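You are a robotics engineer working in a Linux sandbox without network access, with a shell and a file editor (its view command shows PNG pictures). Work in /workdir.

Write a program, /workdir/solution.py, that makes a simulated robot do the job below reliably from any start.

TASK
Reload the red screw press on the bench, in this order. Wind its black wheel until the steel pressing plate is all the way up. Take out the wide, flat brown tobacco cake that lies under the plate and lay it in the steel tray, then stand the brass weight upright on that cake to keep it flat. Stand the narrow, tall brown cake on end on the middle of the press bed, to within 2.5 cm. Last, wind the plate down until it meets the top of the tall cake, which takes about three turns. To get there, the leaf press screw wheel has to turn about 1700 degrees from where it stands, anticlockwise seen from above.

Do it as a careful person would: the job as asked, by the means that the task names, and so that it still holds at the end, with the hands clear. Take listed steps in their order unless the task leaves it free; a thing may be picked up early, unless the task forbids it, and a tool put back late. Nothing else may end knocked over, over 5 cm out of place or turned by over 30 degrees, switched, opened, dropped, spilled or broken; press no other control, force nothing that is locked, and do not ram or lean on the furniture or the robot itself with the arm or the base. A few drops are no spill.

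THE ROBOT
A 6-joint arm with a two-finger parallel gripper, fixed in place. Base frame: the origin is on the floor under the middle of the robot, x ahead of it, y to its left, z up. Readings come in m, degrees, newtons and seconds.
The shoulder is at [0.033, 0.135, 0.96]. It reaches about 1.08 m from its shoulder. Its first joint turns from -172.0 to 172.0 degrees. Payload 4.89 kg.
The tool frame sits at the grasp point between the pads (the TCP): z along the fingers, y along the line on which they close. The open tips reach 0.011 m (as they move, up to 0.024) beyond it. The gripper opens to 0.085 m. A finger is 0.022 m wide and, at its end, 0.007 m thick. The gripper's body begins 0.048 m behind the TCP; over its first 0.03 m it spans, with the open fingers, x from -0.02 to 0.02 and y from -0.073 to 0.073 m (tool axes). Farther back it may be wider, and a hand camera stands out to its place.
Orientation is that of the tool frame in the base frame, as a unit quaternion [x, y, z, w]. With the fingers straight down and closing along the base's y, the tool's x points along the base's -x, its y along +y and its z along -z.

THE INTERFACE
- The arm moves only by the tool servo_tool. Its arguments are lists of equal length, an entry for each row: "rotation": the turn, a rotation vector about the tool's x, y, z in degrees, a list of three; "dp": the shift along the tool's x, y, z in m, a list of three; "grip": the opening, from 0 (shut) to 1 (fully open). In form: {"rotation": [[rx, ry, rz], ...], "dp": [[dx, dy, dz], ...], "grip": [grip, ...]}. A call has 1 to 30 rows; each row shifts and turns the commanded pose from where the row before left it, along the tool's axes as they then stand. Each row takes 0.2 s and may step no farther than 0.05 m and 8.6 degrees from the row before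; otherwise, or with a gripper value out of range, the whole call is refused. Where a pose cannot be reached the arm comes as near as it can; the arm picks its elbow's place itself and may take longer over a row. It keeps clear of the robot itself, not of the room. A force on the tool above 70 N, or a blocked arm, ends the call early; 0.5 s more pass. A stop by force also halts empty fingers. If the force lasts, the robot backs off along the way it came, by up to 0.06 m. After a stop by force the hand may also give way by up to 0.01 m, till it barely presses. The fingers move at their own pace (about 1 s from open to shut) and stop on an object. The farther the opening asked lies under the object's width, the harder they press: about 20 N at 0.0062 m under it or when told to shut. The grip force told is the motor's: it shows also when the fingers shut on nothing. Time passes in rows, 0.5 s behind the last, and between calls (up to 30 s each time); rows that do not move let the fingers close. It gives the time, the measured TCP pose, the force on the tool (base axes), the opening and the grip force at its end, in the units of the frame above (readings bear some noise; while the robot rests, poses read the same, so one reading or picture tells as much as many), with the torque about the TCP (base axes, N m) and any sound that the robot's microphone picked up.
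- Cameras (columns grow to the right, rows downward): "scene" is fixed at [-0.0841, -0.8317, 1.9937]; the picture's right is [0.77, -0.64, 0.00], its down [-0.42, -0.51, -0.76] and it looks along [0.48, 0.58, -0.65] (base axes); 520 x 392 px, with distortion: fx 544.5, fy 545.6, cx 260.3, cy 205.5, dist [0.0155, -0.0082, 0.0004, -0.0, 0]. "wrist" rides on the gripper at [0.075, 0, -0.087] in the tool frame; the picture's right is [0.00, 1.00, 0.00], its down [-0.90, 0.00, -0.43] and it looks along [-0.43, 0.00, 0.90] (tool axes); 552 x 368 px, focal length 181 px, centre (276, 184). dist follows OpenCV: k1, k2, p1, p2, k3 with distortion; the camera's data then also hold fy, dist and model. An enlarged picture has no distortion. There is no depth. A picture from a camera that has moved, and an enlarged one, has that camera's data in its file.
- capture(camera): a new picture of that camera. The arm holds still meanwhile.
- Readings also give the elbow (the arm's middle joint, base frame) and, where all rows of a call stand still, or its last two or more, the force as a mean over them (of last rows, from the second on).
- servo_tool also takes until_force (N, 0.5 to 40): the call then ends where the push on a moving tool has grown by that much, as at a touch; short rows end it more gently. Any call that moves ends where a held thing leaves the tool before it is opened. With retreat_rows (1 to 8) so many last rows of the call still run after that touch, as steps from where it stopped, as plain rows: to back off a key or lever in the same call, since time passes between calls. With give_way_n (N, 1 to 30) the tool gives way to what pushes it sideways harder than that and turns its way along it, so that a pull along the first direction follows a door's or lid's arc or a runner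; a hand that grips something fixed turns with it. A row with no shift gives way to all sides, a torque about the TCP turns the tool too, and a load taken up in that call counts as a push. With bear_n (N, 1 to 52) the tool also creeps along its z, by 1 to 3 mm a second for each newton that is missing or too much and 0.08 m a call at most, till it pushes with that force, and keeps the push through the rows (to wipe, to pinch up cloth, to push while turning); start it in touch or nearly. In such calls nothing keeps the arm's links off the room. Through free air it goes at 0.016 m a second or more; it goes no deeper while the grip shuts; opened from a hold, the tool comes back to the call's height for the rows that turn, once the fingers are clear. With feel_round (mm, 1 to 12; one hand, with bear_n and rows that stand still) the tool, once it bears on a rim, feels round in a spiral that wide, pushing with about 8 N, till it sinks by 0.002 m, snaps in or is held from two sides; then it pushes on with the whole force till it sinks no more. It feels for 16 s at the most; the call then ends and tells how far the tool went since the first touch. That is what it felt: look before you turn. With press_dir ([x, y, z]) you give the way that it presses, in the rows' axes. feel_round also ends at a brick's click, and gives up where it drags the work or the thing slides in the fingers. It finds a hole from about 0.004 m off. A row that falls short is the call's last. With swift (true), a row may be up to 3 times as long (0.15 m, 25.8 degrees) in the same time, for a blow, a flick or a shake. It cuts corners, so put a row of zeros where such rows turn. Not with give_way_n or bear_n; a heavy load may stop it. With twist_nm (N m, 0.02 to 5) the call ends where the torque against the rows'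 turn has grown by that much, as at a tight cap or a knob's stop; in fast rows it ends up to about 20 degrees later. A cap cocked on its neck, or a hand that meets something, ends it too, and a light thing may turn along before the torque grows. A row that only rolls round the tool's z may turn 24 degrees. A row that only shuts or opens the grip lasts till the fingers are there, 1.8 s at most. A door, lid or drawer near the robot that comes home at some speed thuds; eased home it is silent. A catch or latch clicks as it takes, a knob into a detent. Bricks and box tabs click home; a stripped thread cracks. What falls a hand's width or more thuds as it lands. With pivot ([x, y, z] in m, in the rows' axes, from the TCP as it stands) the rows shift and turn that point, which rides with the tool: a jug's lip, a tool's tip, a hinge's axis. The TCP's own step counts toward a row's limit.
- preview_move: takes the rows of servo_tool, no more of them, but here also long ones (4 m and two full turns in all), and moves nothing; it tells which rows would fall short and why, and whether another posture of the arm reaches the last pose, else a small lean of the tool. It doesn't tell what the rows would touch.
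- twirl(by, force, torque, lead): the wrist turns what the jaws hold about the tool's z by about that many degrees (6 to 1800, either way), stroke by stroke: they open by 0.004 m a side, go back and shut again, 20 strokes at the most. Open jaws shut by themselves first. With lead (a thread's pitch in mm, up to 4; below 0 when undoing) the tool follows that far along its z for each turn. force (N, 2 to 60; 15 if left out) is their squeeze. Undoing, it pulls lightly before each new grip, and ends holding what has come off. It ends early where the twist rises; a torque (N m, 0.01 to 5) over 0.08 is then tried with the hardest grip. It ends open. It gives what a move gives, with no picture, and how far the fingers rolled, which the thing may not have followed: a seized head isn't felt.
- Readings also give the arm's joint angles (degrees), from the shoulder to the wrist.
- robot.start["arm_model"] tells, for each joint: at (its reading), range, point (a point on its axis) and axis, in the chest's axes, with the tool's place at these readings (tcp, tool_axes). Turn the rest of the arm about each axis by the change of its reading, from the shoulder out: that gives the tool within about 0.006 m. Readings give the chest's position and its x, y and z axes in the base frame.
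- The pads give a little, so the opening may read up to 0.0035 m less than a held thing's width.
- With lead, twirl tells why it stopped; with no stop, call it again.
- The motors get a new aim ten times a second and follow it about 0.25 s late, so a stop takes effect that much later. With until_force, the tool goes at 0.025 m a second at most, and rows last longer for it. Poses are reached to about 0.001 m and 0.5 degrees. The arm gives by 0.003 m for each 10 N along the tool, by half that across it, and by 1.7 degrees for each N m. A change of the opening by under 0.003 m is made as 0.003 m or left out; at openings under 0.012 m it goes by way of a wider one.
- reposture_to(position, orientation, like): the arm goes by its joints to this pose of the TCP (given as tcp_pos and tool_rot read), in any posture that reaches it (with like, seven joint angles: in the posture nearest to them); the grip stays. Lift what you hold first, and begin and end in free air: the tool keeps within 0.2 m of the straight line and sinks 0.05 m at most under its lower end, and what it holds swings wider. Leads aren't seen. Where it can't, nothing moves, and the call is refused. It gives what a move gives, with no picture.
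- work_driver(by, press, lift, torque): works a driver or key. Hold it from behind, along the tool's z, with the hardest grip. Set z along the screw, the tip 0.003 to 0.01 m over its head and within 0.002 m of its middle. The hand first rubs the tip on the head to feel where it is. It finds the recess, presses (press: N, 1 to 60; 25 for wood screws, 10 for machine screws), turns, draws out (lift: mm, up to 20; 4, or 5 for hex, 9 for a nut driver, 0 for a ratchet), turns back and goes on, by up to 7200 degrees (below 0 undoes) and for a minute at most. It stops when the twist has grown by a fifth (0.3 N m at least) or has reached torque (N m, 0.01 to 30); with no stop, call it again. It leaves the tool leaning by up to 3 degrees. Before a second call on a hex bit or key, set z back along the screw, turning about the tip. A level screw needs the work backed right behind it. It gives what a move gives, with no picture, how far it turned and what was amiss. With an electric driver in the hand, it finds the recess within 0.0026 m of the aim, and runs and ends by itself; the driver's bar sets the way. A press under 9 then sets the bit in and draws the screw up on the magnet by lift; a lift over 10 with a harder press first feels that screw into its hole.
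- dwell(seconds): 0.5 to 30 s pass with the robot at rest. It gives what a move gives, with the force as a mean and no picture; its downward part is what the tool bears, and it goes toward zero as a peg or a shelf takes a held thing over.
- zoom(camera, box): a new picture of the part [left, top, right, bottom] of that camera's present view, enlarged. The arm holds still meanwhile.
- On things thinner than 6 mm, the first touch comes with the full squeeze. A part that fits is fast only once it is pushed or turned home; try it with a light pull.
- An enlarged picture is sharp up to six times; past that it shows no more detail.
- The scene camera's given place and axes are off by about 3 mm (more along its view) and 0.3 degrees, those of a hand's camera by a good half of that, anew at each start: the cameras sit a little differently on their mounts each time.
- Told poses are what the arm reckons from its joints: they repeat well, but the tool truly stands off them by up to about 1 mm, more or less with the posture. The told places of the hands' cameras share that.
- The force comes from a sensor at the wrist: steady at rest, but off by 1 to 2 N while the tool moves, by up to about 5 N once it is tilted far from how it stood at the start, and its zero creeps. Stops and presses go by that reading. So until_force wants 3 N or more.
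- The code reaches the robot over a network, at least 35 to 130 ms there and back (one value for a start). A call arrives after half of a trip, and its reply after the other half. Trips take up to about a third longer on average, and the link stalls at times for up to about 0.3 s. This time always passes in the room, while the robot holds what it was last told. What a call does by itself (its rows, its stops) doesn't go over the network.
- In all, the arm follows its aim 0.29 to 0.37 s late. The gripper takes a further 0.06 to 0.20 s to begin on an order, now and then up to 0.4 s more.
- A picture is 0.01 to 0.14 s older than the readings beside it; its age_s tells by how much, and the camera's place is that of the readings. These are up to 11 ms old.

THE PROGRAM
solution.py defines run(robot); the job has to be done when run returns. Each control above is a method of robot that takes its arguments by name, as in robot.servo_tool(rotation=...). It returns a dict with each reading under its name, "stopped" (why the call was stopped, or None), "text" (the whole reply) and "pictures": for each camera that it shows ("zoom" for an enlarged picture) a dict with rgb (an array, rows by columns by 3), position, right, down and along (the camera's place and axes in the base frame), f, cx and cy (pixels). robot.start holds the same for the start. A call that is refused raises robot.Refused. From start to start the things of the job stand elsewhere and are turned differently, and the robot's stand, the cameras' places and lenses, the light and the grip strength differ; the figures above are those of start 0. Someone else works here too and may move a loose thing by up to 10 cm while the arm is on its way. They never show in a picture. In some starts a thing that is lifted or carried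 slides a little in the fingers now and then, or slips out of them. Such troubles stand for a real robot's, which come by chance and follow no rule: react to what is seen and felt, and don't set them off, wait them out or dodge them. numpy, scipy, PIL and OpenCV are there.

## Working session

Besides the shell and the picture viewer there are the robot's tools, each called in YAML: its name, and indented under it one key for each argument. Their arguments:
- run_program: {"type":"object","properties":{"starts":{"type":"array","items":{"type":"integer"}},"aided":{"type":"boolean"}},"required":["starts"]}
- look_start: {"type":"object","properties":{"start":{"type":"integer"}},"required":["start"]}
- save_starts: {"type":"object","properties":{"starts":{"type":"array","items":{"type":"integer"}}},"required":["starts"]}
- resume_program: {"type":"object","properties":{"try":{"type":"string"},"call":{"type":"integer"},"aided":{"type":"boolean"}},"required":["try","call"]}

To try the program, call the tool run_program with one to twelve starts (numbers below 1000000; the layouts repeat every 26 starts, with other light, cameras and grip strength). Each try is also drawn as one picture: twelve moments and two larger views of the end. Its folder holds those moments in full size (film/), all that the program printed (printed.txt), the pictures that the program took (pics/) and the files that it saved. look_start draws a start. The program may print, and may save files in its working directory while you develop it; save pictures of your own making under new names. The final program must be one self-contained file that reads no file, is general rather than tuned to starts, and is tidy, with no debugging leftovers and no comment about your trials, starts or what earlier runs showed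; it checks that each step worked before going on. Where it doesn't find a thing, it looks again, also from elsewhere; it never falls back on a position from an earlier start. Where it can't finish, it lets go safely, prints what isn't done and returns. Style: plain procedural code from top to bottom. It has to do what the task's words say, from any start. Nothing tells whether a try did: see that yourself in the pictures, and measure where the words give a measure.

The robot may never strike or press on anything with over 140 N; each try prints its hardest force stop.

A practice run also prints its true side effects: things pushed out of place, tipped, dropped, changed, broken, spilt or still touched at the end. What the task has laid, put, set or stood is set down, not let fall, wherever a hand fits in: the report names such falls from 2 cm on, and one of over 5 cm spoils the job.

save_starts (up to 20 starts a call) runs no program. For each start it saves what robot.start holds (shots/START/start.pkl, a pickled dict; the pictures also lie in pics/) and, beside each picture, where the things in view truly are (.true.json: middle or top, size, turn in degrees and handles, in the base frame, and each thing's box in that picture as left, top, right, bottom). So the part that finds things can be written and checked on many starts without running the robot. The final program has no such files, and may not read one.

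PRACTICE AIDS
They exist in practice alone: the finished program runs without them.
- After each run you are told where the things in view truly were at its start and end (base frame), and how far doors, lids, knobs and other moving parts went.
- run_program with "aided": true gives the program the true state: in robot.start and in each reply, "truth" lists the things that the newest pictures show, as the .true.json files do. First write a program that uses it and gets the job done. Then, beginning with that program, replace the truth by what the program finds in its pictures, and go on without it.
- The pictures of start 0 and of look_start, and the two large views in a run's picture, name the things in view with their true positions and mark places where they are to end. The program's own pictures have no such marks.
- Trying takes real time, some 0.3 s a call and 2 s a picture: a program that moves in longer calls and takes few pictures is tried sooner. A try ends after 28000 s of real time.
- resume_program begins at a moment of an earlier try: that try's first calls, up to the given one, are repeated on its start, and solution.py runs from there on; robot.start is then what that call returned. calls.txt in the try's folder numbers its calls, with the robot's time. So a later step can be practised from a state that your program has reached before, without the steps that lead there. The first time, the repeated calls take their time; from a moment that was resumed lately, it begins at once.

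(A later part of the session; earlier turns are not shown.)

```bash
cd /workdir; cat dev/p2_vision.py
```

```text
# ---------------------------------------------------------------- pictures

def view_of(picture):
    """A picture as maps of colour that shadows hardly change, with a mask of what is hidden in it."""
    r, g, b = np.log(cv2.GaussianBlur(picture["rgb"].astype(np.float32), (0, 0), 1.0) + 4).transpose(2, 0, 1)
    red = r + b - 2 * g
    neutral = np.abs(red) < 0.2
    if neutral.any():
        red -= np.median(red[neutral])
    return SimpleNamespace(picture=picture, red=red, yellow=g - b, steel=b - r, hidden=np.zeros_like(red))


def project(view, points):
    """The pixels at which points appear, and how many pixels a metre spans there."""
    picture = view.picture
    axes = np.column_stack([picture["right"], picture["down"], picture["along"]])
    seen = (np.asarray(points) @ S.axes.T + S.origin - picture["position"]) @ axes
    scale = picture["f"] / np.maximum(seen[..., 2], 0.005)
    return seen[..., :2] * scale[..., None] + [picture["cx"] - 0.5, picture["cy"] - 0.5], scale


def sample(image, pixels, outside=0.0):
    columns, rows = np.moveaxis(pixels, -1, 0)
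    return map_coordinates(image, [rows, columns], order=1, cval=outside)


def silhouette(view, points):
    """The corners, in order, of the convex shape that points make in the picture."""
    return cv2.convexHull(project(view, points)[0].astype(np.float32))[:, 0]


def masked(view, parts):
    """The view with all that these convex parts cover hidden as well."""
    hidden = view.hidden.copy()
    for points in parts:
        corners = np.clip(silhouette(view, points), -20000, 20000)
        cv2.fillConvexPoly(hidden, np.round(corners).astype(np.int32), 1.0)
    return SimpleNamespace(**{**vars(view), "hidden": hidden})


def box_points(box, bevel=0.0):
    """The corners of a box with bevelled edges."""
    middle, half = np.add(*box) / 2, np.subtract(box[1], box[0]) / 2
    signs = np.array([(x, y, z) for x in (-1, 1) for y in (-1, 1) for z in (-1, 1)])
    return np.vstack([middle + signs * (half - bevel * (1 - axis)) for axis in np.eye(3)])


def placed(points, pose):
    """Points of something that stands at pose (x, y, yaw)."""
    return points @ turn_z(pose[2]).T + [pose[0], pose[1], 0]


def hand_parts(p, R, gap):
    """The palm, fingers and links as the hand's camera sees them."""
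    half, tip = gap / 2, tip_reach(gap)
    finger = box_points(((-0.013, half - 0.002, tip - 0.04), (0.013, half + 0.011, tip + 0.002)))
    link = np.vstack([box_points(((-0.016, half - 0.002, tip - 0.05), (0.016, half + 0.028, tip - 0.043))),
                      box_points(((-0.02, 0.006, -0.07), (0.02, 0.068, -0.062)))])
    parts = [part * [1, side, 1] for part in (finger, link) for side in (-1, 1)]
    return [p + part @ R.T for part in parts + [box_points(((-0.03, -0.04, -0.075), (0.024, 0.04, -0.053)))]]


def press_parts(margin):
    """The plate, the gauge and the columns, a margin larger than they are."""
    boxes = [(np.subtract(low, margin), np.add(high, margin)) for low, high in (plate_box(S.plate_z), GAUGE)]
    column = post_points(COLUMN_R + margin, (BED_Z, BEAM[0][2]), 8)
    return [box_points(box) for box in boxes] + [column + [0, y, 0] for y in (-COLUMN_Y, COLUMN_Y)]


def look(around=None, size=0.1):
    """A view from the hand's camera, if asked enlarged to `size` round a point. Hand and load are masked in it."""
    p, R = tool_pose()
    camera = S.camera
    middle = half = camera.frame / 2
    if around is not None:
        seen = ((around - p) @ R - camera.place) @ camera.axes
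        depth = max(seen[2], 0.02)
        half = half * np.clip(camera.f * size / depth / half[1], 1 / 6, 1)
        middle = np.clip(middle + camera.f * seen[:2] / depth, half, camera.frame - half)
    box = [int(v) for v in (*(middle - half), *(middle + half))]
    parts = hand_parts(p, R, S.now["finger_gap"])
    if S.held is not None:
        parts.append(p + R @ S.held_foot + post_points(S.held.radius + 0.004, (0, S.held.height + 0.004)))
    return masked(view_of(S.robot.zoom(camera="wrist", box=box)["pictures"]["zoom"]), parts)


def edge_steps(view, image, parts, band):
    """How much `image` falls from `band` inside to `band` outside the outline of these convex parts.

    Gives the steps where the outline is in sight, and how much of it that is.
    """
    shapes = [silhouette(view, points) for points in parts]
    reach = max(band * project(view, parts[0][0])[1], min(700 * band, 2.5))
    spots, normals = [], []
    for corners in shapes:
        sides = np.roll(corners, -1, axis=0) - corners
        lengths = np.linalg.norm(sides, axis=1) + 1e-6
        ends = np.cumsum(lengths)
        along = (np.arange(64) + 0.5) / 64 * ends[-1]
        k = np.searchsorted(ends, along)
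        spot = corners[k] + sides[k] * (1 - (ends[k] - along) / lengths[k])[:, None]
        free = np.ones(len(spot), bool)
        for other in shapes:
            if other is not corners:
                side, to = np.roll(other, -1, axis=0) - other, spot[:, None] - other
                free &= np.any(side[:, 0] * to[..., 1] < side[:, 1] * to[..., 0], axis=1)
        spots.append(spot[free])
        normals.append((sides[k, ::-1] * [1, -1] / lengths[k, None])[free])
    pixels = np.vstack(spots) + np.multiply.outer(reach * np.array([-1, -0.5, 0.5, 1]), np.vstack(normals))
    in_sight = sample(view.hidden, pixels, 1.0).max(axis=0) < 0.1
    return (np.array([0.5, 0.5, -0.5, -0.5]) @ sample(image, pixels))[in_sight], in_sight.mean()


def outline_score(view, image, parts, band, full):
    """From 0 to 1: how much of the outline shows a step of the size `full`."""
    steps, in_sight = edge_steps(view, image, parts, band)
    return np.tanh(steps / full).mean() * min(1, in_sight / 0.3) if in_sight else 0.0


def fit_outline(view, image, parts_at, guess, units, full, bands):
    """Adjusts `guess` until the outline lies on the picture's edges. `units` are the changes that shift it by 1 m."""
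    for band in bands:
        simplex = np.vstack([guess, guess + np.diag(units) * band])
        guess = minimize(lambda x: -outline_score(view, image, parts_at(x), band, full), guess, method="Nelder-Mead",
                         options=dict(initial_simplex=simplex, maxfev=20 * len(guess), xatol=2e-4, fatol=1e-3)).x
    return guess


def edge_share(view, image, parts, least):
    """The share of the outline in sight that shows a step of at least this size."""
    steps, in_sight = edge_steps(view, image, parts, 0.0025)
    return np.mean(steps > least) if in_sight > 0.12 else 0.0


# ---------------------------------------------------------------- seeing the press

def fit_press(view, guess, bands):
    """The press's pose (x, y, yaw) from the outline of its red base and beam, and the share of it that fits."""
    def parts_at(pose):
        return [placed(box_points(box, BEVEL), pose) for box in (BASE, BEAM)]

    pose = fit_outline(view, view.red, parts_at, np.array(guess, float), [1, 1, 400], 0.4, bands)
    return pose, edge_share(view, view.red, parts_at(pose), 0.12)


def search_press(view):
    """Searches all the room in the arm's reach for the press. Returns its pose and the share that fits."""
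    along = np.linspace(-0.135, 0.135, 9)
    red = [(x, y, z) for y in along for x, z in ((-0.09, 0.835), (-0.075, BED_Z), (-0.03, 1.04), (0, 1.066))]
    plain = [(x, y, z) for y in along for x, z in ((-0.115, BENCH_Z), (0.055, 1.09))]
    plain += [(x, y, z) for y in (-0.18, 0.18) for x, z in ((-0.07, 0.835), (0, 0.835), (0, 1.035), (0, 1.055))]
    plain += [(x, y, S.plate_z + PLATE_THICK) for x in (-0.04, 0) for y in (-0.07, -0.03, 0.03, 0.07)]
    points = np.array(red + plain)
    weights = np.r_[np.full(len(red), 1 / len(red)), np.full(len(plain), -1 / len(plain))]
    redness = cv2.GaussianBlur(np.clip(view.red, 0, 0.3), (0, 0), 1.5)
    root, found = to_local(S.arm.root), []
    for heading in np.arange(-120, 121, 1.2):
        places = root[:2] + np.outer(np.arange(0.45, 1.05, 0.015), level(heading)[:2])
        for yaw in heading + np.arange(-48, 49, 8):
            pixels = project(view, placed(points, (0, 0, yaw)) + np.c_[places, 0 * places[:, 0]][:, None])[0]
            scores = sample(redness, pixels) @ weights
            found.append((scores.max(), *places[scores.argmax()], yaw))
    fits = [fit_press(view, pose[1:], (0.016, 0.008, 0.004)) for pose in sorted(found)[-5:]]
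    return max(fits, key=lambda fit: fit[1])


def confirm_press(view):
    """Tells whether the press is seen where it is thought to be, and corrects that place."""
    pose, share = fit_press(masked(view, press_parts(0.006)), (0, 0, 0), (0.008, 0.004, 0.002))
    log("press", pose * [1000, 1000, 1], "%.2f" % share)
    if share > 0.6:
        shift_frame(*pose)
    return share > 0.6


def handle_bearing(view):
    """The angle at which the bright red handle stands on the wheel, or None."""
    def parts_at(place):
        return [np.r_[place, 0] + post_points(HANDLE_R - 0.0005, (HANDLE_FOOT_Z, HANDLE_TOP_Z))]

    bright = np.maximum(view.red, 0.55)
    guess = max(post_points(WHEEL_R, [0], 120)[:, :2], key=lambda p: outline_score(view, bright, parts_at(p), 0.008, 0.5))
    place = fit_outline(view, bright, parts_at, guess, [1, 1], 0.5, (0.006, 0.003))
    seen = edge_share(view, bright, parts_at(place), 0.1) > 0.6 and abs(np.linalg.norm(place) - WHEEL_R) < 0.012
    return bearing(place) if seen else None


def plate_height(view):
    """The height of the plate's underside, from its edge against the red bed, or None."""
    heights = np.arange(BED_Z + 0.015, PLATE_UP_Z + 0.012, 0.0005)
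    edge = np.array([[(-PLATE_X, y, z) for y in np.linspace(-0.085, 0.085, 18)] for z in heights])
    above, below = (sample(view.red, project(view, edge + up(by))[0]) for by in (0.001, -0.001))
    steps = (below - above).mean(axis=1)
    return heights[steps.argmax()] if steps.max() > 0.1 else None


# ---------------------------------------------------------------- seeing the tray and the loose things

def sight_tray(view):
    """Looks for the tray. Tells whether it was seen, and notes its pose (x, y, yaw)."""
    view = masked(view, press_parts(0.004))

    def parts_at(pose):
        return [placed(box_points(((-TRAY_X, -TRAY_Y, TRAY_RIM_Z - 0.002), (TRAY_X, TRAY_Y, TRAY_RIM_Z))), pose)]

    border = [(x, y) for x in (-1, -0.5, 0, 0.5, 1) for y in (-1, -0.5, 0, 0.5, 1) if max(abs(x), abs(y)) == 1]
    places = np.array([(x, y, TRAY_RIM_Z) for x in np.arange(-0.24, 0.16, 0.012) for y in np.arange(-0.4, 0.3, 0.012)
                       if abs(x) > 0.14 or abs(y) > 0.2])
    found = []
    for yaw in range(-90, 90, 10):
        inner, outer = (project(view, places[:, None] + placed(
            np.c_[border, np.zeros(len(border))] * [TRAY_X + by, TRAY_Y + by, 0], (0, 0, yaw)))[0] for by in (-0.015, 0.015))
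        in_sight = np.maximum(sample(view.hidden, inner, 1.0), sample(view.hidden, outer, 1.0)) < 0.1
        scores = (np.tanh((sample(view.steel, inner) - sample(view.steel, outer)) / 0.3) * in_sight).sum(axis=1)
        found.append((scores.max(), *places[scores.argmax(), :2], yaw))
    fits = [fit_outline(view, view.steel, parts_at, np.array(pose[1:]), [1, 1, 500], 0.4, (0.012, 0.006, 0.003))
            for pose in sorted(found)[-2:]]
    pose = max(fits, key=lambda fit: outline_score(view, view.steel, parts_at(fit), 0.003, 0.4))
    steps, in_sight = edge_steps(view, view.steel, parts_at(pose), 0.0035)
    seen = in_sight > 0.55 and np.mean(steps > 0.1) > 0.65
    log_tray(pose, in_sight, np.mean(steps > 0.1) if in_sight else 0, seen)
    if seen:
        S.tray = np.r_[pose[:2], (pose[2] + 90) % 180 - 90]
    return seen


def ground(thing, places):
    """The height of what a thing would stand on at these places (x, y)."""
    heights = np.where(np.all(np.abs(places) < BASE[1][:2], axis=-1), BED_Z, BENCH_Z)
    if S.tray is not None:
        heights = np.where(beyond_tray(places) < 0, TRAY_FLOOR_Z, heights)
    cake = S.foot.get(FLAT.name)
    if thing is WEIGHT and cake is not None:
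        heights = np.where(np.linalg.norm(places - cake[:2], axis=-1) < FLAT.radius, cake[2] + FLAT.height, heights)
    return heights


def thing_parts(thing, foot, lie=None):
    """The convex parts of a thing that stands on `foot`, or lies there with its top toward the heading `lie`."""
    parts = [post_points(radius, (bottom, top), 16) for radius, bottom, top in thing.stack]
    if lie is None:
        return [foot + part for part in parts]
    return [foot + up(thing.radius) + (part - up(thing.stack[0][2] / 2)) @ tool_axes(lie, 0).T for part in parts]


def in_the_way(view, thing):
    """What may hide a thing: parts of the press, the tray's walls toward the camera, and the weight."""
    parts = press_parts(0.002)
    if S.tray is not None:
        camera = (to_local(view.picture["position"]) - [*S.tray[:2], 0]) @ turn_z(S.tray[2])
        corners = box_points(((-TRAY_X, -TRAY_Y, BENCH_Z), (TRAY_X, TRAY_Y, TRAY_RIM_Z + 0.003)))
        for k, half in enumerate((TRAY_X, TRAY_Y)):
            if abs(camera[k]) > half:
                parts.append(placed(corners[corners[:, k] * camera[k] > 0], S.tray))
    if thing is not WEIGHT and WEIGHT.name in S.foot:
        parts += [S.foot[WEIGHT.name] + post_points(r + 0.003, (low, high + 0.003)) for r, low, high in WEIGHT.stack]
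    return parts


def colour_map(view, thing):
    """The map in which a thing stands out: cakes are yellower than the bench, and brass is the opposite of red."""
    return np.maximum(-view.red, 0.08) if thing is WEIGHT else np.maximum(view.yellow, S.bench_yellow - 0.15)


def likely_places(view, image, thing, near, within):
    """The few places at which the picture is most like the thing standing there."""
    places = np.stack(np.meshgrid(np.arange(-0.33, 0.2, 0.006), np.arange(-0.44, 0.33, 0.006)), -1).reshape(-1, 2)
    places = places[np.linalg.norm(places - near[:2], axis=1) < within]
    feet = np.c_[places, ground(thing, places)]
    spokes = post_points(1, [0], 16)
    far_side = ((feet - to_local(view.picture["position"])) @ spokes.T > 0)[..., None]
    rim = feet[:, None] + thing.radius * spokes + far_side * up(thing.stack[0][2])
    outward = 0.007 * spokes + (far_side - 0.5) * up(0.006)
    inner, outer = (project(view, rim + side * outward)[0] for side in (-1, 1))
    in_sight = np.maximum(sample(view.hidden, inner, 1.0), sample(view.hidden, outer, 1.0)) < 0.1
    steps = np.tanh((sample(image, inner) - sample(image, outer)) / 0.2)
    steps *= sample(view.yellow, inner) > S.bench_yellow + 0.1
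    scores = (steps * in_sight).sum(axis=1) / (in_sight.sum(axis=1) + 3)
    best = []
    while len(best) < 4 and scores.max(initial=0) > 0.2:
        best.append(feet[scores.argmax()])
        scores[np.linalg.norm(feet - best[-1], axis=1) < 0.022] = 0
    return best


def plausible(view, thing, foot):
    """Tells whether what is seen at a place is of the thing's own stuff, and is not the flat cake instead."""
    cake = S.foot.get(FLAT.name)
    if thing is not FLAT and cake is not None and post_distance(foot[None] + up(0.01), cake, 0.04, FLAT.height)[0] < 0:
        return False
    pixels = project(view, foot + post_points(0.75 * thing.radius, np.linspace(0.1, 0.6, 3) * thing.height))[0]
    pixels = pixels[sample(view.hidden, pixels, 1.0) < 0.1]
    if len(pixels) == 0:
        return False
    red, yellow = (np.median(sample(image, pixels)) for image in (view.red, view.yellow))
    S.dbg = red, yellow - S.bench_yellow
    return yellow > S.bench_yellow + 0.12 and (red < -0.28 if thing is WEIGHT else red > -0.38)


def sight(view, thing, near=up(0), within=1.0):
    """Looks for a thing within some distance of a place. Tells whether it was seen, and notes where it stands."""
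    view = masked(view, in_the_way(view, thing))
    image, best = colour_map(view, thing), (0.0, None)
    for guess in likely_places(view, image, thing, near, within):
        def parts_at(place):
            return thing_parts(thing, np.r_[place, guess[2]])

        foot = np.r_[fit_outline(view, image, parts_at, guess[:2], [1, 1], 0.3, (0.005, 0.002)), guess[2]]
        steps, in_sight = edge_steps(view, image, parts_at(foot[:2]), 0.0035)
        expected = np.linalg.norm(foot - near) < 0.008
        if in_sight > (0.12 if expected else 0.3) and plausible(view, thing, foot):
            share = np.mean(steps > 0.06)
            if share > 0.75 and share + in_sight / 2 > best[0]:
                best = share + in_sight / 2, foot, share, in_sight, *S.dbg
    log_sight(thing, best)
    if best[1] is not None:
        S.foot[thing.name] = best[1]
    return best[1] is not None
```

```bash
cd /workdir; cat dev/p3_task.py
```

```text
# ---------------------------------------------------------------- finding things

def look_from(viewpoint):
    """Takes the hand to a viewpoint. Tells whether there was room for it."""
    p, dip = np.array(viewpoint[0]), viewpoint[1]
    heading, room = best_heading(lambda h: [(p, tool_axes(h, dip))], 0, tips=True)
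    if room > 0.003:
        travel(p, tool_axes(heading, dip))
    return room > 0.003


def survey(viewpoint):
    """Looks over the bench from a viewpoint and notes what stands where. Returns the things that were seen."""
    if not look_from(viewpoint):
        return []
    view = look()
    if S.bench_yellow is None:
        bench = np.array([(x, y, BENCH_Z) for x in np.arange(-0.2, -0.11, 0.01) for y in np.arange(-0.2, 0.2, 0.02)])
        S.bench_yellow = np.median(sample(view.yellow, project(view, bench)[0]))
    sight_tray(view)
    return [thing for thing in THINGS if sight(view, thing)]


def look_at(thing, within):
    """Looks closely for a thing round the place where it was last known to be."""
    foot = S.foot[thing.name]
    return sight(look(foot + up(thing.height / 2), within + 0.03), thing, foot, within)


def find(thing):
    """Where a thing stands now: seen from where the hand is, or else from one viewpoint after another."""
    close = thing.name in S.foot and np.linalg.norm(S.foot[thing.name] - aimed_pose()[0]) < 0.23
    if close and look_at(thing, 0.11):
        return S.foot[thing.name]
    for viewpoint in VIEWPOINTS * 2:
        if thing in survey(viewpoint):
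            return S.foot[thing.name]
    raise GiveUp(f"the {thing.name} is not to be seen")


def find_tray():
    for viewpoint in VIEWPOINTS * 2:
        if S.tray is None:
            survey(viewpoint)
    if S.tray is None:
        raise GiveUp("the tray is not to be seen")


def measure_plate():
    """The height of the plate's underside, seen from the front."""
    for viewpoint in (FRONT, OVERVIEW, FRONT):
        if look_from(viewpoint):
            view = look(up(0.88), 0.13)
            height = plate_height(view)
            log_plate(height)
            if height is not None:
                S.plate_z = height
                if confirm_press(view):
                    return plate_height(view) or height
    raise GiveUp("the plate is not to be seen")


def find_press():
    """Finds the press in the room, brings the arm round to face it and fixes the working frame on it."""
    pictures = S.robot.start["pictures"]
    sightings = [search_press(view_of(pictures[name])) for name in ("scene", "wrist")]
    p, R = aimed_pose()
    for roll in (50, -50):
        if max(share for _, share in sightings) < 0.5:
            move(p, turn_z(roll) @ R)
            sightings.append(search_press(look()))
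            move(p, R)
    log("sightings", sightings)
    pose, share = max(sightings, key=lambda sighting: sighting[1])
    if share < 0.2:
        raise GiveUp("the press is not to be seen")
    shift_frame(*pose)
    heading = facing(up(1))
    p, R = to_local(S.arm.root) + 0.46 * level(heading) + up(0.33), tool_axes(heading, 20)
    S.now = S.robot.reposture_to(position=to_base(p).tolist(), like=posture(p, R)[0].tolist(),
                                 orientation=Rotation.from_matrix(S.axes @ R).as_quat().tolist())
    if S.now["stopped"]:
        raise GiveUp("the arm was stopped on its way: " + S.now["stopped"])
    note_aim(p, R)
    settle()
    for dip, aside in ((20, 0), (30, 15), (30, -15)):
        move(aimed_pose()[0], tool_axes(facing(up(1)) + aside, dip))
        pose, share = search_press(look())
        log("lookout", pose, share)
        if share > 0.4:
            shift_frame(*pose)
            if confirm_press(look(up(0.98), 0.22)):
                return
    raise GiveUp("the press is not where it seemed to be")


# ---------------------------------------------------------------- handling the loose things

def grasp_pose(thing, foot, heading, dip, rise=0.0):
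    """The pose in which the pads hold an upright thing by its sides: low down, or by `rise` higher."""
    drop = tip_reach(2 * thing.radius) * np.sin(np.radians(dip)) + 0.011 * np.cos(np.radians(dip))
    return foot + up(drop + thing.grip_z + rise) - 0.006 * level(heading), tool_axes(heading, dip)


def holding_pose(foot, heading):
    """The pose in which the held thing stands on `foot`."""
    R = aimed_pose()[1]
    R = turn_z(heading - bearing(R[:, 2])) @ R
    return foot - R @ S.held_foot, R


def backed(pose, distance):
    """The pose drawn back along the fingers, on a way that curves a little upward."""
    return pose[0] - distance * pose[1][:, 2] + up(2.2 * distance ** 2), pose[1]


def heading_at(thing, foot, pose_for, gap):
    """The best heading for taking or leaving a thing at a place, and the room that the hand has there."""
    around = 0 if on_bed(foot) and foot[0] > DOORSTEP[0] + 0.012 else facing(foot)
    return best_heading(lambda h: [backed(pose_for(h), d) for d in (0, 0.02, 0.04, 0.065, 0.09)], around,
                        ignore=thing, gap=gap)


def plan_grasp(thing, goal, dips):
    """A grasp that has room both where the thing stands and at its goal, or None."""
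    foot, best = S.foot[thing.name], (0.002, None)
    for rise, dip in [(rise, dip) for rise in (0, 0.012)[:1 + (thing is not FLAT)] for dip in dips]:
        heading, room = heading_at(thing, foot, lambda h: grasp_pose(thing, foot, h, dip, rise), FULL_GAP)
        if room > best[0]:
            room = min(room, heading_at(thing, goal, lambda h: grasp_pose(thing, goal, h, dip, rise), loose_gap(thing))[1])
        if room > best[0]:
            best = room, grasp_pose(thing, foot, heading, dip, rise)
            log("plan", thing.name, foot, "heading %.0f dip %d rise %.3f room %.4f" % (heading, dip, rise, room))
        if best[0] > 0.005:
            break
    return best[1]


def loose_gap(thing):
    return 2 * thing.radius + 0.016


def holding(thing):
    return abs(S.now["finger_gap"] - (2 * thing.radius - 0.001)) < 0.005


def pick(thing, grasp):
    """Grips a thing, looking on the way whether it is still in its place. Tells whether it is in the hand."""
    planned, R = S.foot[thing.name], grasp[1]
    travel(*backed(grasp, 0.09))
    for distance in (0.05, 0):
        if not look_at(thing, 0.025) or np.linalg.norm(S.foot[thing.name] - planned) > 0.007:
            break
        p = grasp[0] + S.foot[thing.name] - planned
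        options = dict(step=0.02) if distance else dict(step=0.005, until_force=6)
        if move(*backed((p, R), distance), **options) and np.linalg.norm(aimed_pose()[0] - p) > 0.007:
            break
    else:
        set_gap(0)
        log("gap", S.now["finger_gap"], S.now["grip_force"], force())
        if holding(thing):
            S.held, S.held_foot = thing, (S.foot.pop(thing.name) - aimed_pose()[0]) @ R
            return True
        set_gap(FULL_GAP)
    move(*backed(grasp, 0.09))
    return False


def carry(thing, route):
    """Moves the held thing along a route. Tells whether it is still in the hand."""
    stopped = follow(through(route, 0.015))
    if stopped or not holding(thing): log("carry", S.now["finger_gap"], force(), stopped)
    return not stopped and holding(thing)


def carry_over(thing, goal, heading):
    """Carries the held thing to a place over `goal`, as low as the things on the way allow."""
    (p, R), end = aimed_pose(), holding_pose(goal, heading)
    routes = []
    for height in (0.863, 0.88, 0.9):
        z = height + end[0][2] - goal[2]
        first, last = np.r_[p[:2], z], np.r_[end[0][:2], z]
        routes.append([(first, R), (last, end[1])])
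        for x in (-0.12, -0.16):
            routes.append([(first, R), (np.r_[min(x, first[0]), first[1:]], R),
                           (np.r_[min(x, last[0]), last[1:]], end[1]), (last, end[1])])
    route, room = roomiest(routes, 0.006, skip=1, gap=2 * thing.radius, load=thing)
    log("carry_over", len(route), route[0][0][2], "%.4f" % room)
    if room < 0.001:
        raise GiveUp(f"there is no clear way for the {thing.name}")
    return carry(thing, route)


def set_down():
    """Lowers the held thing until it stands on what is under it."""
    p, R = aimed_pose()
    foot = p + R @ S.held_foot
    expected = p[2] - foot[2] + ground(S.held, foot[:2])
    for _ in range(4):
        z = aimed_pose()[0][2]
        if z > expected + 0.012:
            touched = move(np.r_[p[:2], expected + 0.01], step=0.003, until_force=4)
        else:
            touched = move(np.r_[p[:2], min(z, expected) - 0.012], step=0.0012, until_force=3)
        reached = aimed_pose()[0][2]
        log("lower %.4f" % (reached - expected), bool(touched), force(), S.now["finger_gap"])
        if touched and (reached < expected + 0.003 or reached > z - 0.002) or not holding(S.held):
            return


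def let_go():
    """Opens the fingers and draws the hand clear."""
    thing, (p, R) = S.held, aimed_pose()
    foot = p + R @ S.held_foot
    S.held, S.foot[thing.name] = None, np.r_[foot[:2], ground(thing, foot[:2])]
    gap = loose_gap(thing)
    set_gap(gap)
    steeper = R @ Rotation.from_euler("y", -20, degrees=True).as_matrix()
    routes = [[backed((p, axes), 0.035), backed((p, axes), 0.09)] for axes in (R, steeper)]
    route, _ = roomiest(routes, min(0.01, clearance(p, R, gap, thing) - 0.001), gap=gap, ignore=thing)
    follow(through(route, 0.015))
    set_gap(FULL_GAP)
    settle()


def goal_heading(thing, goal):
    heading, room = heading_at(thing, goal, lambda h: holding_pose(goal, h), loose_gap(thing))
    if room < 0:
        raise GiveUp(f"there is no room to set the {thing.name} down")
    return heading


def shuttle(thing, goal):
    """Moves a cake along the bed, under the plate, with the hand nearly level. Tells whether it was in reach."""
    grasp = plan_grasp(thing, goal, [LOW_DIP])
    if grasp is not None and pick(thing, grasp):
        lifted = aimed_pose()[0] + up(0.005), grasp[1]
        if carry(thing, [lifted, holding_pose(goal + up(0.005), goal_heading(thing, goal))]):
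            set_down()
        let_go()
    return grasp is not None


def transfer(thing, goal, goal_anew=None):
    """Takes a thing from open ground to `goal`, which `goal_anew` finds again from close by."""
    grasp = plan_grasp(thing, goal, [thing.dip + more for more in (0, 8, -6, 16, 24)])
    if grasp is None:
        raise GiveUp(f"there is no room for the hand at the {thing.name}")
    if not pick(thing, grasp):
        return
    heading, kept = goal_heading(thing, goal), True
    if goal_anew is not None:
        kept = carry_over(thing, goal - 0.075 * level(heading), heading)
        goal = goal_anew() if kept else None
    if goal is not None and carry_over(thing, goal, goal_heading(thing, goal)) or goal is None and kept:
        set_down()
    let_go()


def drag_forward():
    """Draws the flat cake forward with the shut fingertips on its top, where it lies too deep to be gripped."""
    def pose(place, dip, over):
        R = tool_axes(0, dip)
        return place + up(FLAT.height + over) - R @ [-0.011, 0, tip_reach(0)], R

    look_from(FRONT)
    if not look_at(FLAT, 0.02):
        return
    foot = S.foot[FLAT.name]
    start = foot - [FLAT.radius - 0.009, 0, 0]
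    end = np.r_[-0.035, np.clip(foot[1], -0.03, 0.03), BED_Z]
    travel(*pose(np.r_[-0.1, start[1:]], 12, 0.012))
    set_gap(0)
    move(*pose(np.r_[-0.06, start[1:]], 8.5, 0.0035), step=0.01, until_force=8)
    settle()
    st = move(*pose(start, 8.5, 0.0035), step=0.003, until_force=8)
    log("drag in", tool_pose()[0], bool(st), force(), foot)
    start = np.r_[(aimed_pose()[0] - pose(up(0), 8.5, 0)[0])[:2], BED_Z]
    follow(line(aimed_pose(), pose(start, 11.5, -0.002), 0.001))
    log("drag press", tool_pose()[0], force())
    move(*pose(end, 11.5, -0.002), step=0.003)
    log("drag end", tool_pose()[0], force())
    follow(through([pose(end, 11.5, 0.005), pose(np.r_[-0.1, end[1:]], 12, 0.012)], 0.01))
    S.foot[FLAT.name] = foot + end - start
    look_from(FRONT)


def tray_spot():
    """The place for the flat cake: on the tray's middle line, toward its nearer end."""
    return np.r_[S.tray[:2], TRAY_FLOOR_Z] - 0.02 * level(S.tray[2])


def on_bed(foot):
    return abs(foot[2] - BED_Z) < 0.001


def unload_flat_cake():
    def tray_spot_anew():
        return tray_spot() if sight_tray(look(tray_spot(), 0.2)) else None

    for _ in range(14):
        foot = find(FLAT)
        if beyond_tray(foot) < 0.007 - FLAT.radius:
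            return
        if not on_bed(foot) or foot[0] < DOORSTEP[0] + 0.012:
            transfer(FLAT, tray_spot(), tray_spot_anew)
        elif not shuttle(FLAT, DOORSTEP):
            drag_forward()
    raise GiveUp("the flat cake could not be brought into the tray")


def cake_top():
    return S.foot[FLAT.name] + up(FLAT.height)


def place_weight():
    def cake_top_anew():
        return cake_top() if look_at(FLAT, 0.11) else None

    for _ in range(12):
        if np.linalg.norm(find(WEIGHT) - cake_top()) < 0.012:
            return
        transfer(WEIGHT, cake_top(), cake_top_anew)
    raise GiveUp("the weight could not be stood on the flat cake")


def load_tall_cake():
    for _ in range(14):
        foot = find(TALL)
        if np.linalg.norm(foot - up(BED_Z)) < 0.012:
            return
        if not on_bed(foot):
            transfer(TALL, DOORSTEP)
        elif not shuttle(TALL, up(BED_Z)):
            break
    raise GiveUp("the tall cake could not be stood on the middle of the bed")


# ---------------------------------------------------------------- winding

def find_handle():
    """The angle at which the handle stands."""
    for aside, height in ((0, 1.25), (20, 1.22), (-20, 1.28)):
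        heading = facing(up(1)) + aside
        travel(up(height) - 0.2 * level(heading), tool_axes(heading, CRANK_DIP))
        angle = handle_bearing(look(up(1.14), 0.12))
        log_handle(angle)
        if angle is not None:
            return angle
    raise GiveUp("the wheel's handle is not to be seen")


def crank(way, free_turn, most_turn):
    """Cranks the wheel (way 1: anticlockwise), slowly after `free_turn`. Tells whether it came to resist."""
    first = angle = find_handle()
    heading, middle = facing(up(1)), up(CRANK_Z)
    R = tool_axes(heading, CRANK_DIP)

    def turn(by, step, **options):
        nonlocal angle
        angles = np.linspace(angle, angle + way * by, int(np.ceil(by / step)) + 1)[1:]
        stopped = follow([(middle + WHEEL_R * level(a), R) for a in angles], **options)
        angle += way * ((way * (bearing(aimed_pose()[0] - middle) - angle) + 10) % 360 - 10 if stopped else by)
        F = force() - unloaded
        log("turn %.1f wheel %s Ft %.1f Fr %.1f" % (way * (angle - first), wheel_now(), -way * F @ level(angle + 90), F @ level(angle)), bool(stopped), S.now["finger_gap"], (middle * 1000)[:2].round(1))
        return stopped

    move(middle + WHEEL_R * level(angle) - 0.06 * R[:, 2], R)
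    settle()
    unloaded = force()
    if not move(middle + WHEEL_R * level(angle), step=0.012, until_force=10):
        set_gap(0)
    blocked = False
    for _ in range(60):
        turned = way * (angle - first)
        if blocked or turned >= most_turn or abs(S.now["finger_gap"] - 2 * HANDLE_R) > 0.004:
            break
        if turned < free_turn - 1:
            if turn(min(300, 80 + turned, free_turn - turned), 12):
                free_turn = 0
            # A push along the spoke means that the hand's circle is off the wheel's: the circle yields to it.
            middle += 0.00012 * ((force() - unloaded) @ level(angle)) * level(angle)
        elif turn(45, 3, until_force=14):
            for _ in range(3):
                turn(1.5, 1.5)
                blocked = -way * (force() - unloaded) @ level(angle + 90) > 11
                if blocked:
                    break
    set_gap(0.05)
    p = aimed_pose()[0]
    move(p - (0.15 + p @ level(heading)) * level(heading) + up(0.02))
    settle()
    log("released", wheel_now())
    return blocked


def wind_plate(target):
    """Winds the plate to the height at which it meets resistance, and checks by sight that it is there."""
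    height = measure_plate()
    way = 1 if target > height - 0.004 and target >= PLATE_UP_Z else -1
    for _ in range(3):
        turn = way * (target - height) / PITCH * 360
        blocked = crank(way, turn - 130, turn + 200)
        S.plate_z = target
        height = measure_plate()
        if blocked and abs(height - target) < 0.004:
            S.plate_z = target
            return
        if blocked or way * (height - target) > 0.004:
            break
    raise GiveUp(f"the plate stands {abs(height - target) * 1000:.0f} mm from where it should stop")


# ---------------------------------------------------------------- the job

def raise_plate():
    find_press()
    find_tray()
    wind_plate(PLATE_UP_Z)


def lower_plate():
    for _ in range(3):
        look_from(FRONT)
        if look_at(TALL, 0.02) and np.linalg.norm(S.foot[TALL.name] - up(BED_Z)) < 0.018:
            return wind_plate(BED_Z + TALL.height)
        load_tall_cake()
    raise GiveUp("the tall cake is not under the plate")


def check_tray():
    """Looks at the tray once more and, if need be, puts cake and weight right."""
    survey(OVERVIEW)
    unload_flat_cake()
    place_weight()


def release():
    """Sets down whatever is in the hand, or else just opens it."""
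    if S.held is None:
        set_gap(FULL_GAP)
    else:
        set_down()
        let_go()


def begin(robot):
    S.robot, S.now, S.origin, S.axes = robot, robot.start, np.zeros(3), np.eye(3)
    S.grip, S.held, S.tray, S.foot, S.bench_yellow = 1.0, None, None, {}, None
    S.plate_z = PLATE_UP_Z - PITCH * TURN_UP / 360
    S.arm = measure_arm(robot.start)
    p, R = tool_pose()
    note_aim(p, R)
    wrist = robot.start["pictures"]["wrist"]
    S.camera = SimpleNamespace(place=(wrist["position"] - p) @ R, f=wrist["f"], frame=np.array(wrist["rgb"].shape[1::-1]),
                               axes=R.T @ np.column_stack([wrist["right"], wrist["down"], wrist["along"]]))


def run(robot):
    begin(robot)
    steps = [("wind the plate up", raise_plate), ("lay the flat cake in the tray", unload_flat_cake),
             ("stand the weight on it", place_weight), ("stand the tall cake on the bed", load_tall_cake),
             ("wind the plate down", lower_plate), ("check the tray", check_tray)]
    for k, (_, step) in enumerate(steps):
        try:
            log("STEP", _)
            step()
        except (GiveUp, robot.Refused) as reason:
            print(f"Stopped: {reason}. Not done: {', '.join(name for name, _ in steps[k:])}.")
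            try:
                release()
            except robot.Refused as refusal:
                print(f"The hand could not let go: {refusal}")
            return
    print("The press is reloaded.")
```

```bash
cd /workdir; cat dev/p9_dev.py dev/mkexp.py dev/env.py dev/data.py
```

```text
# ================= development harness =================
import pickle, time, copy
np.set_printoptions(precision=4, suppress=True, linewidth=200)
D = SimpleNamespace(truth={}, shots=[], label="", rel=None)
def log(*a):
    print("[%.1f]" % S.now.get("time_s", 0), *a)
def true_foot(name):
    t = D.truth.get(name)
    if t is None: return None
    p = to_local(t["centre"]); p[2] = t["foot_top_z"][0]; return p
def log_sight(thing, best):
    t = true_foot(thing.name)
    if best[1] is None: log("  miss", thing.name, "" if t is None else t.round(3))
    else: log("  seen", thing.name, best[1].round(3), np.round(best[2:], 2), "" if t is None else "err %s%s" % (((best[1] - t) * 1000).round(1), " BAD" * bool(np.linalg.norm(best[1] - t) > 0.009)))
def wheel_now(): return D.truth.get("leaf press screw wheel", {}).get("now")
def log_plate(h): log("  plate", h, "" if wheel_now() is None or h is None else "err %.1f" % (1000 * (h - PLATE_UP_Z + wheel_now() / 360 * PITCH)))
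def log_handle(a): log("  handle", a, "" if wheel_now() is None or a is None else "err %.1f" % wrap(a - 1710 + wheel_now()))
def log_tray(pose, vis, share, seen): log("  tray", pose.round(3), "%.2f %.2f" % (vis, share), seen)
def absorb(r):
    for t in r.get("truth", []) or []:
        n = t["name"]
        if "cake" in n: n = "flat cake" if max(t["size"]) > 0.05 else "tall cake"
        elif "weight" in n: n = "weight"
        elif "tray" in n: n = "tray" if "centre" in t else "traytop"
        old = D.truth.get(n); D.truth[n] = t
        if n in ("flat cake", "tall cake", "weight", "traytop", "tray") and old is not None:
            k = "centre" if "centre" in t else "top"
            if getattr(S, "held", None) is not None and S.held.name == n and "tcp_pos" in r:
                Rt = Rotation.from_quat(r["tool_rot"]).as_matrix(); rel = (np.array(t[k]) - r["tcp_pos"]) @ Rt
                if D.rel is None or np.linalg.norm(rel - D.rel[0]) > 0.002 or abs(t["tilt"] - D.rel[1]) > 2:
                    print("      inhand", n, rel * 1000, "tilt", t["tilt"], "at", to_local(t[k]), "gap", r["finger_gap"], "t", r["time_s"]); D.rel = rel, t["tilt"]
            elif np.linalg.norm(np.subtract(old[k], t[k])) > 0.0025 or abs(old.get("tilt", 0) - t.get("tilt", 0)) > 3:
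                print("      truth", n, to_local(old[k]), "->", to_local(t[k]), "tilt", t.get("tilt"), "yaw", t.get("yaw"), "tcp", to_local(r["tcp_pos"]) if "tcp_pos" in r else None)
    for c, p in r.get("pictures", {}).items():
        q = dict(p); q["rgb"] = cv2.imencode(".png", p["rgb"])[1]
        D.shots.append(dict(label="%.1f" % r.get("time_s", 0), state={k: copy.deepcopy(v) for k, v in vars(S).items() if k not in ("robot", "now")}, tool=(r.get("tcp_pos"), r.get("tool_rot")), call=getattr(getattr(D, "proxy", None), "n", 0), cam=c, pic=q, truth=dict(D.truth), frame=(S.origin.copy(), S.axes.copy()), gap=S.now.get("finger_gap") if hasattr(S, "now") else None))
class Proxy:
    def __init__(self, robot): self.r = robot; self.start = robot.start; self.Refused = robot.Refused; self.n = 0
    def __getattr__(self, name):
        def call(**kw):
            if self.n > 700 or S.now.get("time_s", 0) > 1200: raise SystemExit("watchdog")
            if getattr(S, "held", None) is None: D.rel = None
            r = getattr(self.r, name)(**kw); self.n += 1
            if r.get("stopped") and "changed by as much" not in r["stopped"]: print("   call", self.n, name, "STOP", r["stopped"], r.get("contact_force"))
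            for l in r["text"].split("\n"):
                if "sound" in l or "heard" in l: print("   call", self.n, l)
            absorb(r); return r
        return call
real_run = run
def run(robot):
    P = Proxy(robot); D.proxy = P
    import builtins
    out = open("log.txt", "w")
    def to_file(*a):
        builtins.print(*a, file=out, flush=True); s = " ".join(map(str, a))
        if any(k in s for k in ("Stopped", "reloaded", "could not")): builtins.print(s, "t", S.now.get("time_s"), "calls", P.n)
    globals()["print"] = to_file
    S.origin, S.axes, S.now = np.zeros(3), np.eye(3), robot.start
    absorb(robot.start)
    try: real_run(P)
    finally: pickle.dump(D.shots, open("shots.pkl", "wb"))
"""python3 dev/mkexp.py START EXPERIMENT.py [more parts]: builds a solution.py for resume_program."""
import sys,pickle,numpy as np
sys.path.insert(0,'/workdir/dev');import lib
n=int(sys.argv[1])
src=''.join(open('/workdir/dev/'+f).read() for f in ['p0_head.py','p1_motion.py']+sys.argv[3:])
exec(open('/workdir/dev/p0_head.py').read()+open('/workdir/dev/p1_motion.py').read())
st=pickle.load(open(f'/workdir/shots/{n%26}/start.pkl','rb'));o,yaw=lib.truth(n);a=measure_arm(st)
arm=', '.join(f"{k}=np.array({np.asarray(v).tolist()})" for k,v in vars(a).items())
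src+=f'''
def resume(robot):
    S.robot, S.now, S.grip, S.handle, S.tray, S.foot, S.held, S.plate_z = robot, robot.start, 1.0, None, None, {{}}, None, PLATE_UP_Z
    S.arm = SimpleNamespace({arm})
    S.origin, S.axes = np.array({[*o.tolist(),0]}), turn_z({yaw})
    S.grip = min(1.0, robot.start["finger_gap"] / FULL_GAP)
    note_aim(*tool_pose())
'''+open(sys.argv[2]).read()+open('/workdir/dev/p9_dev.py').read()
open('/workdir/solution.py','w').write(src)
import sys,time;sys.path.insert(0,'/workdir/dev')
from data import *
exec(''.join(open('/workdir/dev/'+f).read() for f in ['p0_head.py','p1_motion.py','p2_vision.py']))
def log(*a): pass
log_tray=log_plate=log_handle=log
def log_sight(t,b): S.last=b
def start(n): return pickle.load(open(f'/workdir/shots/{n}/start.pkl','rb'))
def pic(s): q=dict(s['pic']);q['rgb']=rgb(s);return q
def draw(view,parts,im=None,col=(0,255,0)):
    im=view.picture['rgb'].copy() if im is None else im
    for p in parts: cv2.polylines(im,[np.round(np.clip(silhouette(view,p),-2e3,2e3)*16).astype(np.int32)],True,col,1,cv2.LINE_AA,4)
    return im
_st=start(0);_w=_st['pictures']['wrist'];_Rt=Rotation.from_quat(_st['tool_rot']).as_matrix();CAM=_Rt.T@np.column_stack([_w['right'],_w['down'],_w['along']]);OFF=(_w['position']-_st['tcp_pos'])@_Rt
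def setup(s,A):
    """puts S into the true state of a shot; returns the masked view"""
    S.origin,S.axes=s['o'],s['Q'];T=s['truth']
    w=[q for q in A if q['run']==s['run'] and q['cam']=='wrist' and q['label']==s['label'] and abs(q['i']-s['i'])<=0]
    p=s['pic']
    # tool pose: from the zoom's camera, whose axes are those of the wrist camera
    R=np.column_stack([p['right'],p['down'],p['along']])@CAM.T
    tp,tR=to_local(p['position']-R@OFF),S.axes.T@R
    S.plate_z=PLATE_UP_Z-T['leaf press screw wheel']['now']/360*PITCH
    S.foot={}
    for t in (FLAT,TALL,WEIGHT):
        if t.name in T: q=to_local(T[t.name]['centre']);q[2]=T[t.name]['foot_top_z'][0];S.foot[t.name]=q
    t=T.get('traytop');S.tray=None if t is None else np.r_[to_local(t["top"])[:2], (t["yaw"] - bearing(S.axes[:, 0]) + 90) % 180 - 90]
    v=masked(view_of(pic(s)),hand_parts(tp,tR,s['gap']));v.tool=tp,tR
    return v
import pickle,cv2,glob,numpy as np,sys,os
sys.path.insert(0,'/workdir/dev');import lib
def load(pattern='0*'):
    out=[]
    for d in sorted(glob.glob('/workdir/runs/'+pattern)):
        if not os.path.exists(d+'/shots.pkl'): continue
        n=int(d.split('start')[-1]);o,yaw=lib.truth(n)
        for i,s in enumerate(pickle.load(open(d+'/shots.pkl','rb'))):
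            s['run']=d.split('/')[-1];s['i']=i;s['n']=n;s['o']=np.array([*o,0]);s['Q']=lib.Rz(yaw);out.append(s)
    return out
def rgb(s): return cv2.imdecode(s['pic']['rgb'],1)
def sheet(ims,cols,w=552,h=368,names=None,path='/workdir/pics/s.png'):
    W=np.zeros((h*((len(ims)+cols-1)//cols),w*cols,3),np.uint8)
    for i,im in enumerate(ims):
        if im.ndim==2: im=np.dstack([im]*3)
        im=cv2.resize(im,(w,h),interpolation=cv2.INTER_AREA)
        if names: cv2.putText(im,str(names[i]),(2,12),0,0.42,(0,255,0),1)
        W[(i//cols)*h:(i//cols+1)*h,(i%cols)*w:(i%cols+1)*w]=im
    cv2.imwrite(path,W[...,::-1])
```

```bash
cd /workdir; ls runs; cat runs/014_start2/log.txt | grep -E "turn|STOP|handle|released|plate" | head -120
```

```text
003_start16
003_start4
004_start16
005_start16
006_start20
007_start20
008_start20
009_start0
009_start1
009_start11
009_start13
009_start2
009_start22
009_start7
009_start9
010_start2
011_start2
012_start0
014_start0
014_start1
014_start2
014_start22
[0.0] STEP wind the plate up
[16.8]   plate 0.8789999999999984 err -1.0
[19.4]   handle 10.346958877755517 err 0.3
[29.2] turn 80.0 wheel 1622.1 Ft 6.4 Fr -6.0 False 0.0175 [0. 0.]
[32.7] turn 240.0 wheel 1463.1 Ft 7.2 Fr -1.9 False 0.0175 [ 0.  -0.7]
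   call 16 servo_tool STOP stopped in row 25: the held thing left the tool; the commanded pose is now the measured one [-0.7, -3.8, 1.2]
[38.9] turn 537.5 wheel 1162.7 Ft -1.2 Fr 0.1 True 0.0175 [ 0.1 -0.5]
[40.0] turn 538.3 wheel 1161.2 Ft -4.4 Fr 2.8 True 0.0175 [ 0.1 -0.5]
[40.9] turn 539.8 wheel 1161.2 Ft 1.4 Fr 11.0 False 0.0175 [ 0.1 -0.5]
[41.8] turn 541.3 wheel 1160.5 Ft 5.1 Fr 11.4 False 0.0175 [ 0.1 -0.5]
[42.7] turn 542.8 wheel 1159.9 Ft 7.0 Fr 11.9 False 0.0175 [ 0.1 -0.5]
[46.5] turn 587.8 wheel 1114.8 Ft 5.5 Fr -1.1 False 0.0175 [ 0.1 -0.5]
[50.2] turn 632.8 wheel 1073.6 Ft 6.1 Fr 1.1 False 0.0171 [ 0.1 -0.5]
[52.9] turn 657.1 wheel 1049.4 Ft -1.7 Fr 2.9 True 0.0175 [ 0.1 -0.5]
[53.8] turn 658.6 wheel 1049.2 Ft 2.4 Fr 3.4 False 0.0175 [ 0.1 -0.5]
[54.7] turn 660.1 wheel 1048.3 Ft 5.4 Fr 3.9 False 0.0179 [ 0.1 -0.5]
[55.5] turn 661.6 wheel 1046.9 Ft 5.7 Fr 4.5 False 0.0179 [ 0.1 -0.5]
[57.6] turn 675.3 wheel 1031.7 Ft -0.3 Fr 4.2 True 0.0198 [ 0.1 -0.5]
[58.5] turn 676.8 wheel 1031.6 Ft 2.7 Fr 2.8 False 0.0198 [ 0.1 -0.5]
[59.4] turn 678.3 wheel 1030.5 Ft 5.0 Fr 2.6 False 0.0205 [ 0.1 -0.5]
[60.3] turn 679.8 wheel 1029.5 Ft 5.9 Fr 3.3 False 0.0209 [ 0.1 -0.5]
[62.1] turn 689.1 wheel 1017.8 Ft -0.8 Fr 4.8 True 0.0224 [ 0.1 -0.5]
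[63.0] turn 690.6 wheel 1017.6 Ft 3.2 Fr 4.7 False 0.0224 [ 0.1 -0.5]
[63.9] turn 692.1 wheel 1016.5 Ft 4.4 Fr 4.4 False 0.0224 [ 0.1 -0.5]
[64.8] turn 693.6 wheel 1015.3 Ft 5.0 Fr 6.6 False 0.0224 [ 0.1 -0.5]
[70.7] released 1015.3
[74.7]   plate 0.8969999999999965 err -0.1
[78.4]   handle -26.233596769341293 err -0.9
[90.1] turn 80.0 wheel 937.8 Ft 6.5 Fr 0.9 False 0.0175 [0. 0.]
[93.5] turn 240.0 wheel 778.5 Ft 7.2 Fr 7.2 False 0.0175 [0.1 0.1]
[99.2] turn 540.0 wheel 481.9 Ft 6.5 Fr 10.5 False 0.0175 [-0.6 -0.4]
[104.9] turn 840.0 wheel 177.8 Ft 5.1 Fr -6.4 False 0.0175 [-1.8  0.2]
[106.6] turn 890.0 wheel 132.3 Ft 7.5 Fr 5.1 False 0.0175 [-1.7 -0.6]
[109.4] turn 916.7 wheel 102.4 Ft -3.5 Fr 1.9 True 0.0175 [-2.2 -0.2]
[110.3] turn 918.2 wheel 102.0 Ft 1.0 Fr 1.7 False 0.0175 [-2.2 -0.2]
[111.2] turn 919.7 wheel 101.5 Ft 3.7 Fr 1.4 False 0.0175 [-2.2 -0.2]
[112.1] turn 921.2 wheel 100.9 Ft 6.6 Fr 1.2 False 0.0175 [-2.2 -0.2]
[115.8] turn 966.2 wheel 55.1 Ft 6.9 Fr 3.4 False 0.0175 [-2.2 -0.2]
[119.4] turn 1011.2 wheel 12.0 Ft 5.9 Fr 5.4 False 0.0171 [-2.2 -0.2]
[121.4] turn 1020.8 wheel -0.0 Ft 1.1 Fr 2.5 True 0.0171 [-2.2 -0.2]
[122.3] turn 1022.3 wheel -0.0 Ft 8.0 Fr 7.4 False 0.0171 [-2.2 -0.2]
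[123.2] turn 1023.8 wheel -0.0 Ft 13.6 Fr 7.0 False 0.0171 [-2.2 -0.2]
[129.2] released 0.0
[133.3]   plate 0.9219999999999937 err -0.5
[254.7] STEP wind the plate down
[257.5]   plate 0.9214999999999938 err -1.0
[262.2]   handle -90.33680516206162 err -0.3
[271.6] turn 80.0 wheel 80.2 Ft 5.8 Fr 1.1 False 0.0175 [0. 0.]
[275.0] turn 240.0 wheel 235.4 Ft 7.7 Fr 16.2 False 0.0171 [-0.1 -0. ]
[280.7] turn 540.0 wheel 535.3 Ft 6.3 Fr -3.3 False 0.0171 [1.6 0.9]
[286.4] turn 840.0 wheel 839.4 Ft 6.0 Fr -4.0 False 0.0171 [1.6 0.5]
[289.1] turn 950.0 wheel 943.7 Ft 7.9 Fr 20.7 False 0.0179 [2.  0.3]
[292.8] turn 995.0 wheel 991.8 Ft 6.8 Fr 5.9 False 0.0175 [3.9 1.9]
[296.6] turn 1040.0 wheel 1035.4 Ft 5.3 Fr 0.6 False 0.0175 [3.9 1.9]
[300.5] turn 1083.0 wheel 1076.2 Ft -4.2 Fr 2.9 True 0.0175 [3.9 1.9]
[301.4] turn 1084.5 wheel 1076.3 Ft 1.8 Fr 2.8 False 0.0175 [3.9 1.9]
[302.3] turn 1086.0 wheel 1077.0 Ft 4.1 Fr 1.8 False 0.0175 [3.9 1.9]
[303.1] turn 1087.5 wheel 1077.7 Ft 7.2 Fr 3.3 False 0.0175 [3.9 1.9]
[305.2] turn 1100.8 wheel 1094.0 Ft -3.6 Fr 4.6 True 0.0175 [3.9 1.9]
[306.1] turn 1102.3 wheel 1093.9 Ft 0.9 Fr 4.4 False 0.0175 [3.9 1.9]
[307.0] turn 1103.8 wheel 1094.6 Ft 4.6 Fr 4.0 False 0.0175 [3.9 1.9]
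[307.9] turn 1105.3 wheel 1095.2 Ft 8.5 Fr 3.7 False 0.0175 [3.9 1.9]
[309.4] turn 1105.3 wheel 1098.2 Ft 7.8 Fr 1.8 True 0.0175 [3.9 1.9]
[310.3] turn 1106.8 wheel 1098.3 Ft 12.7 Fr 2.3 False 0.0175 [3.9 1.9]
[315.7] released 1094.6
[317.8]   plate 0.8949999999999967 err -0.1
```

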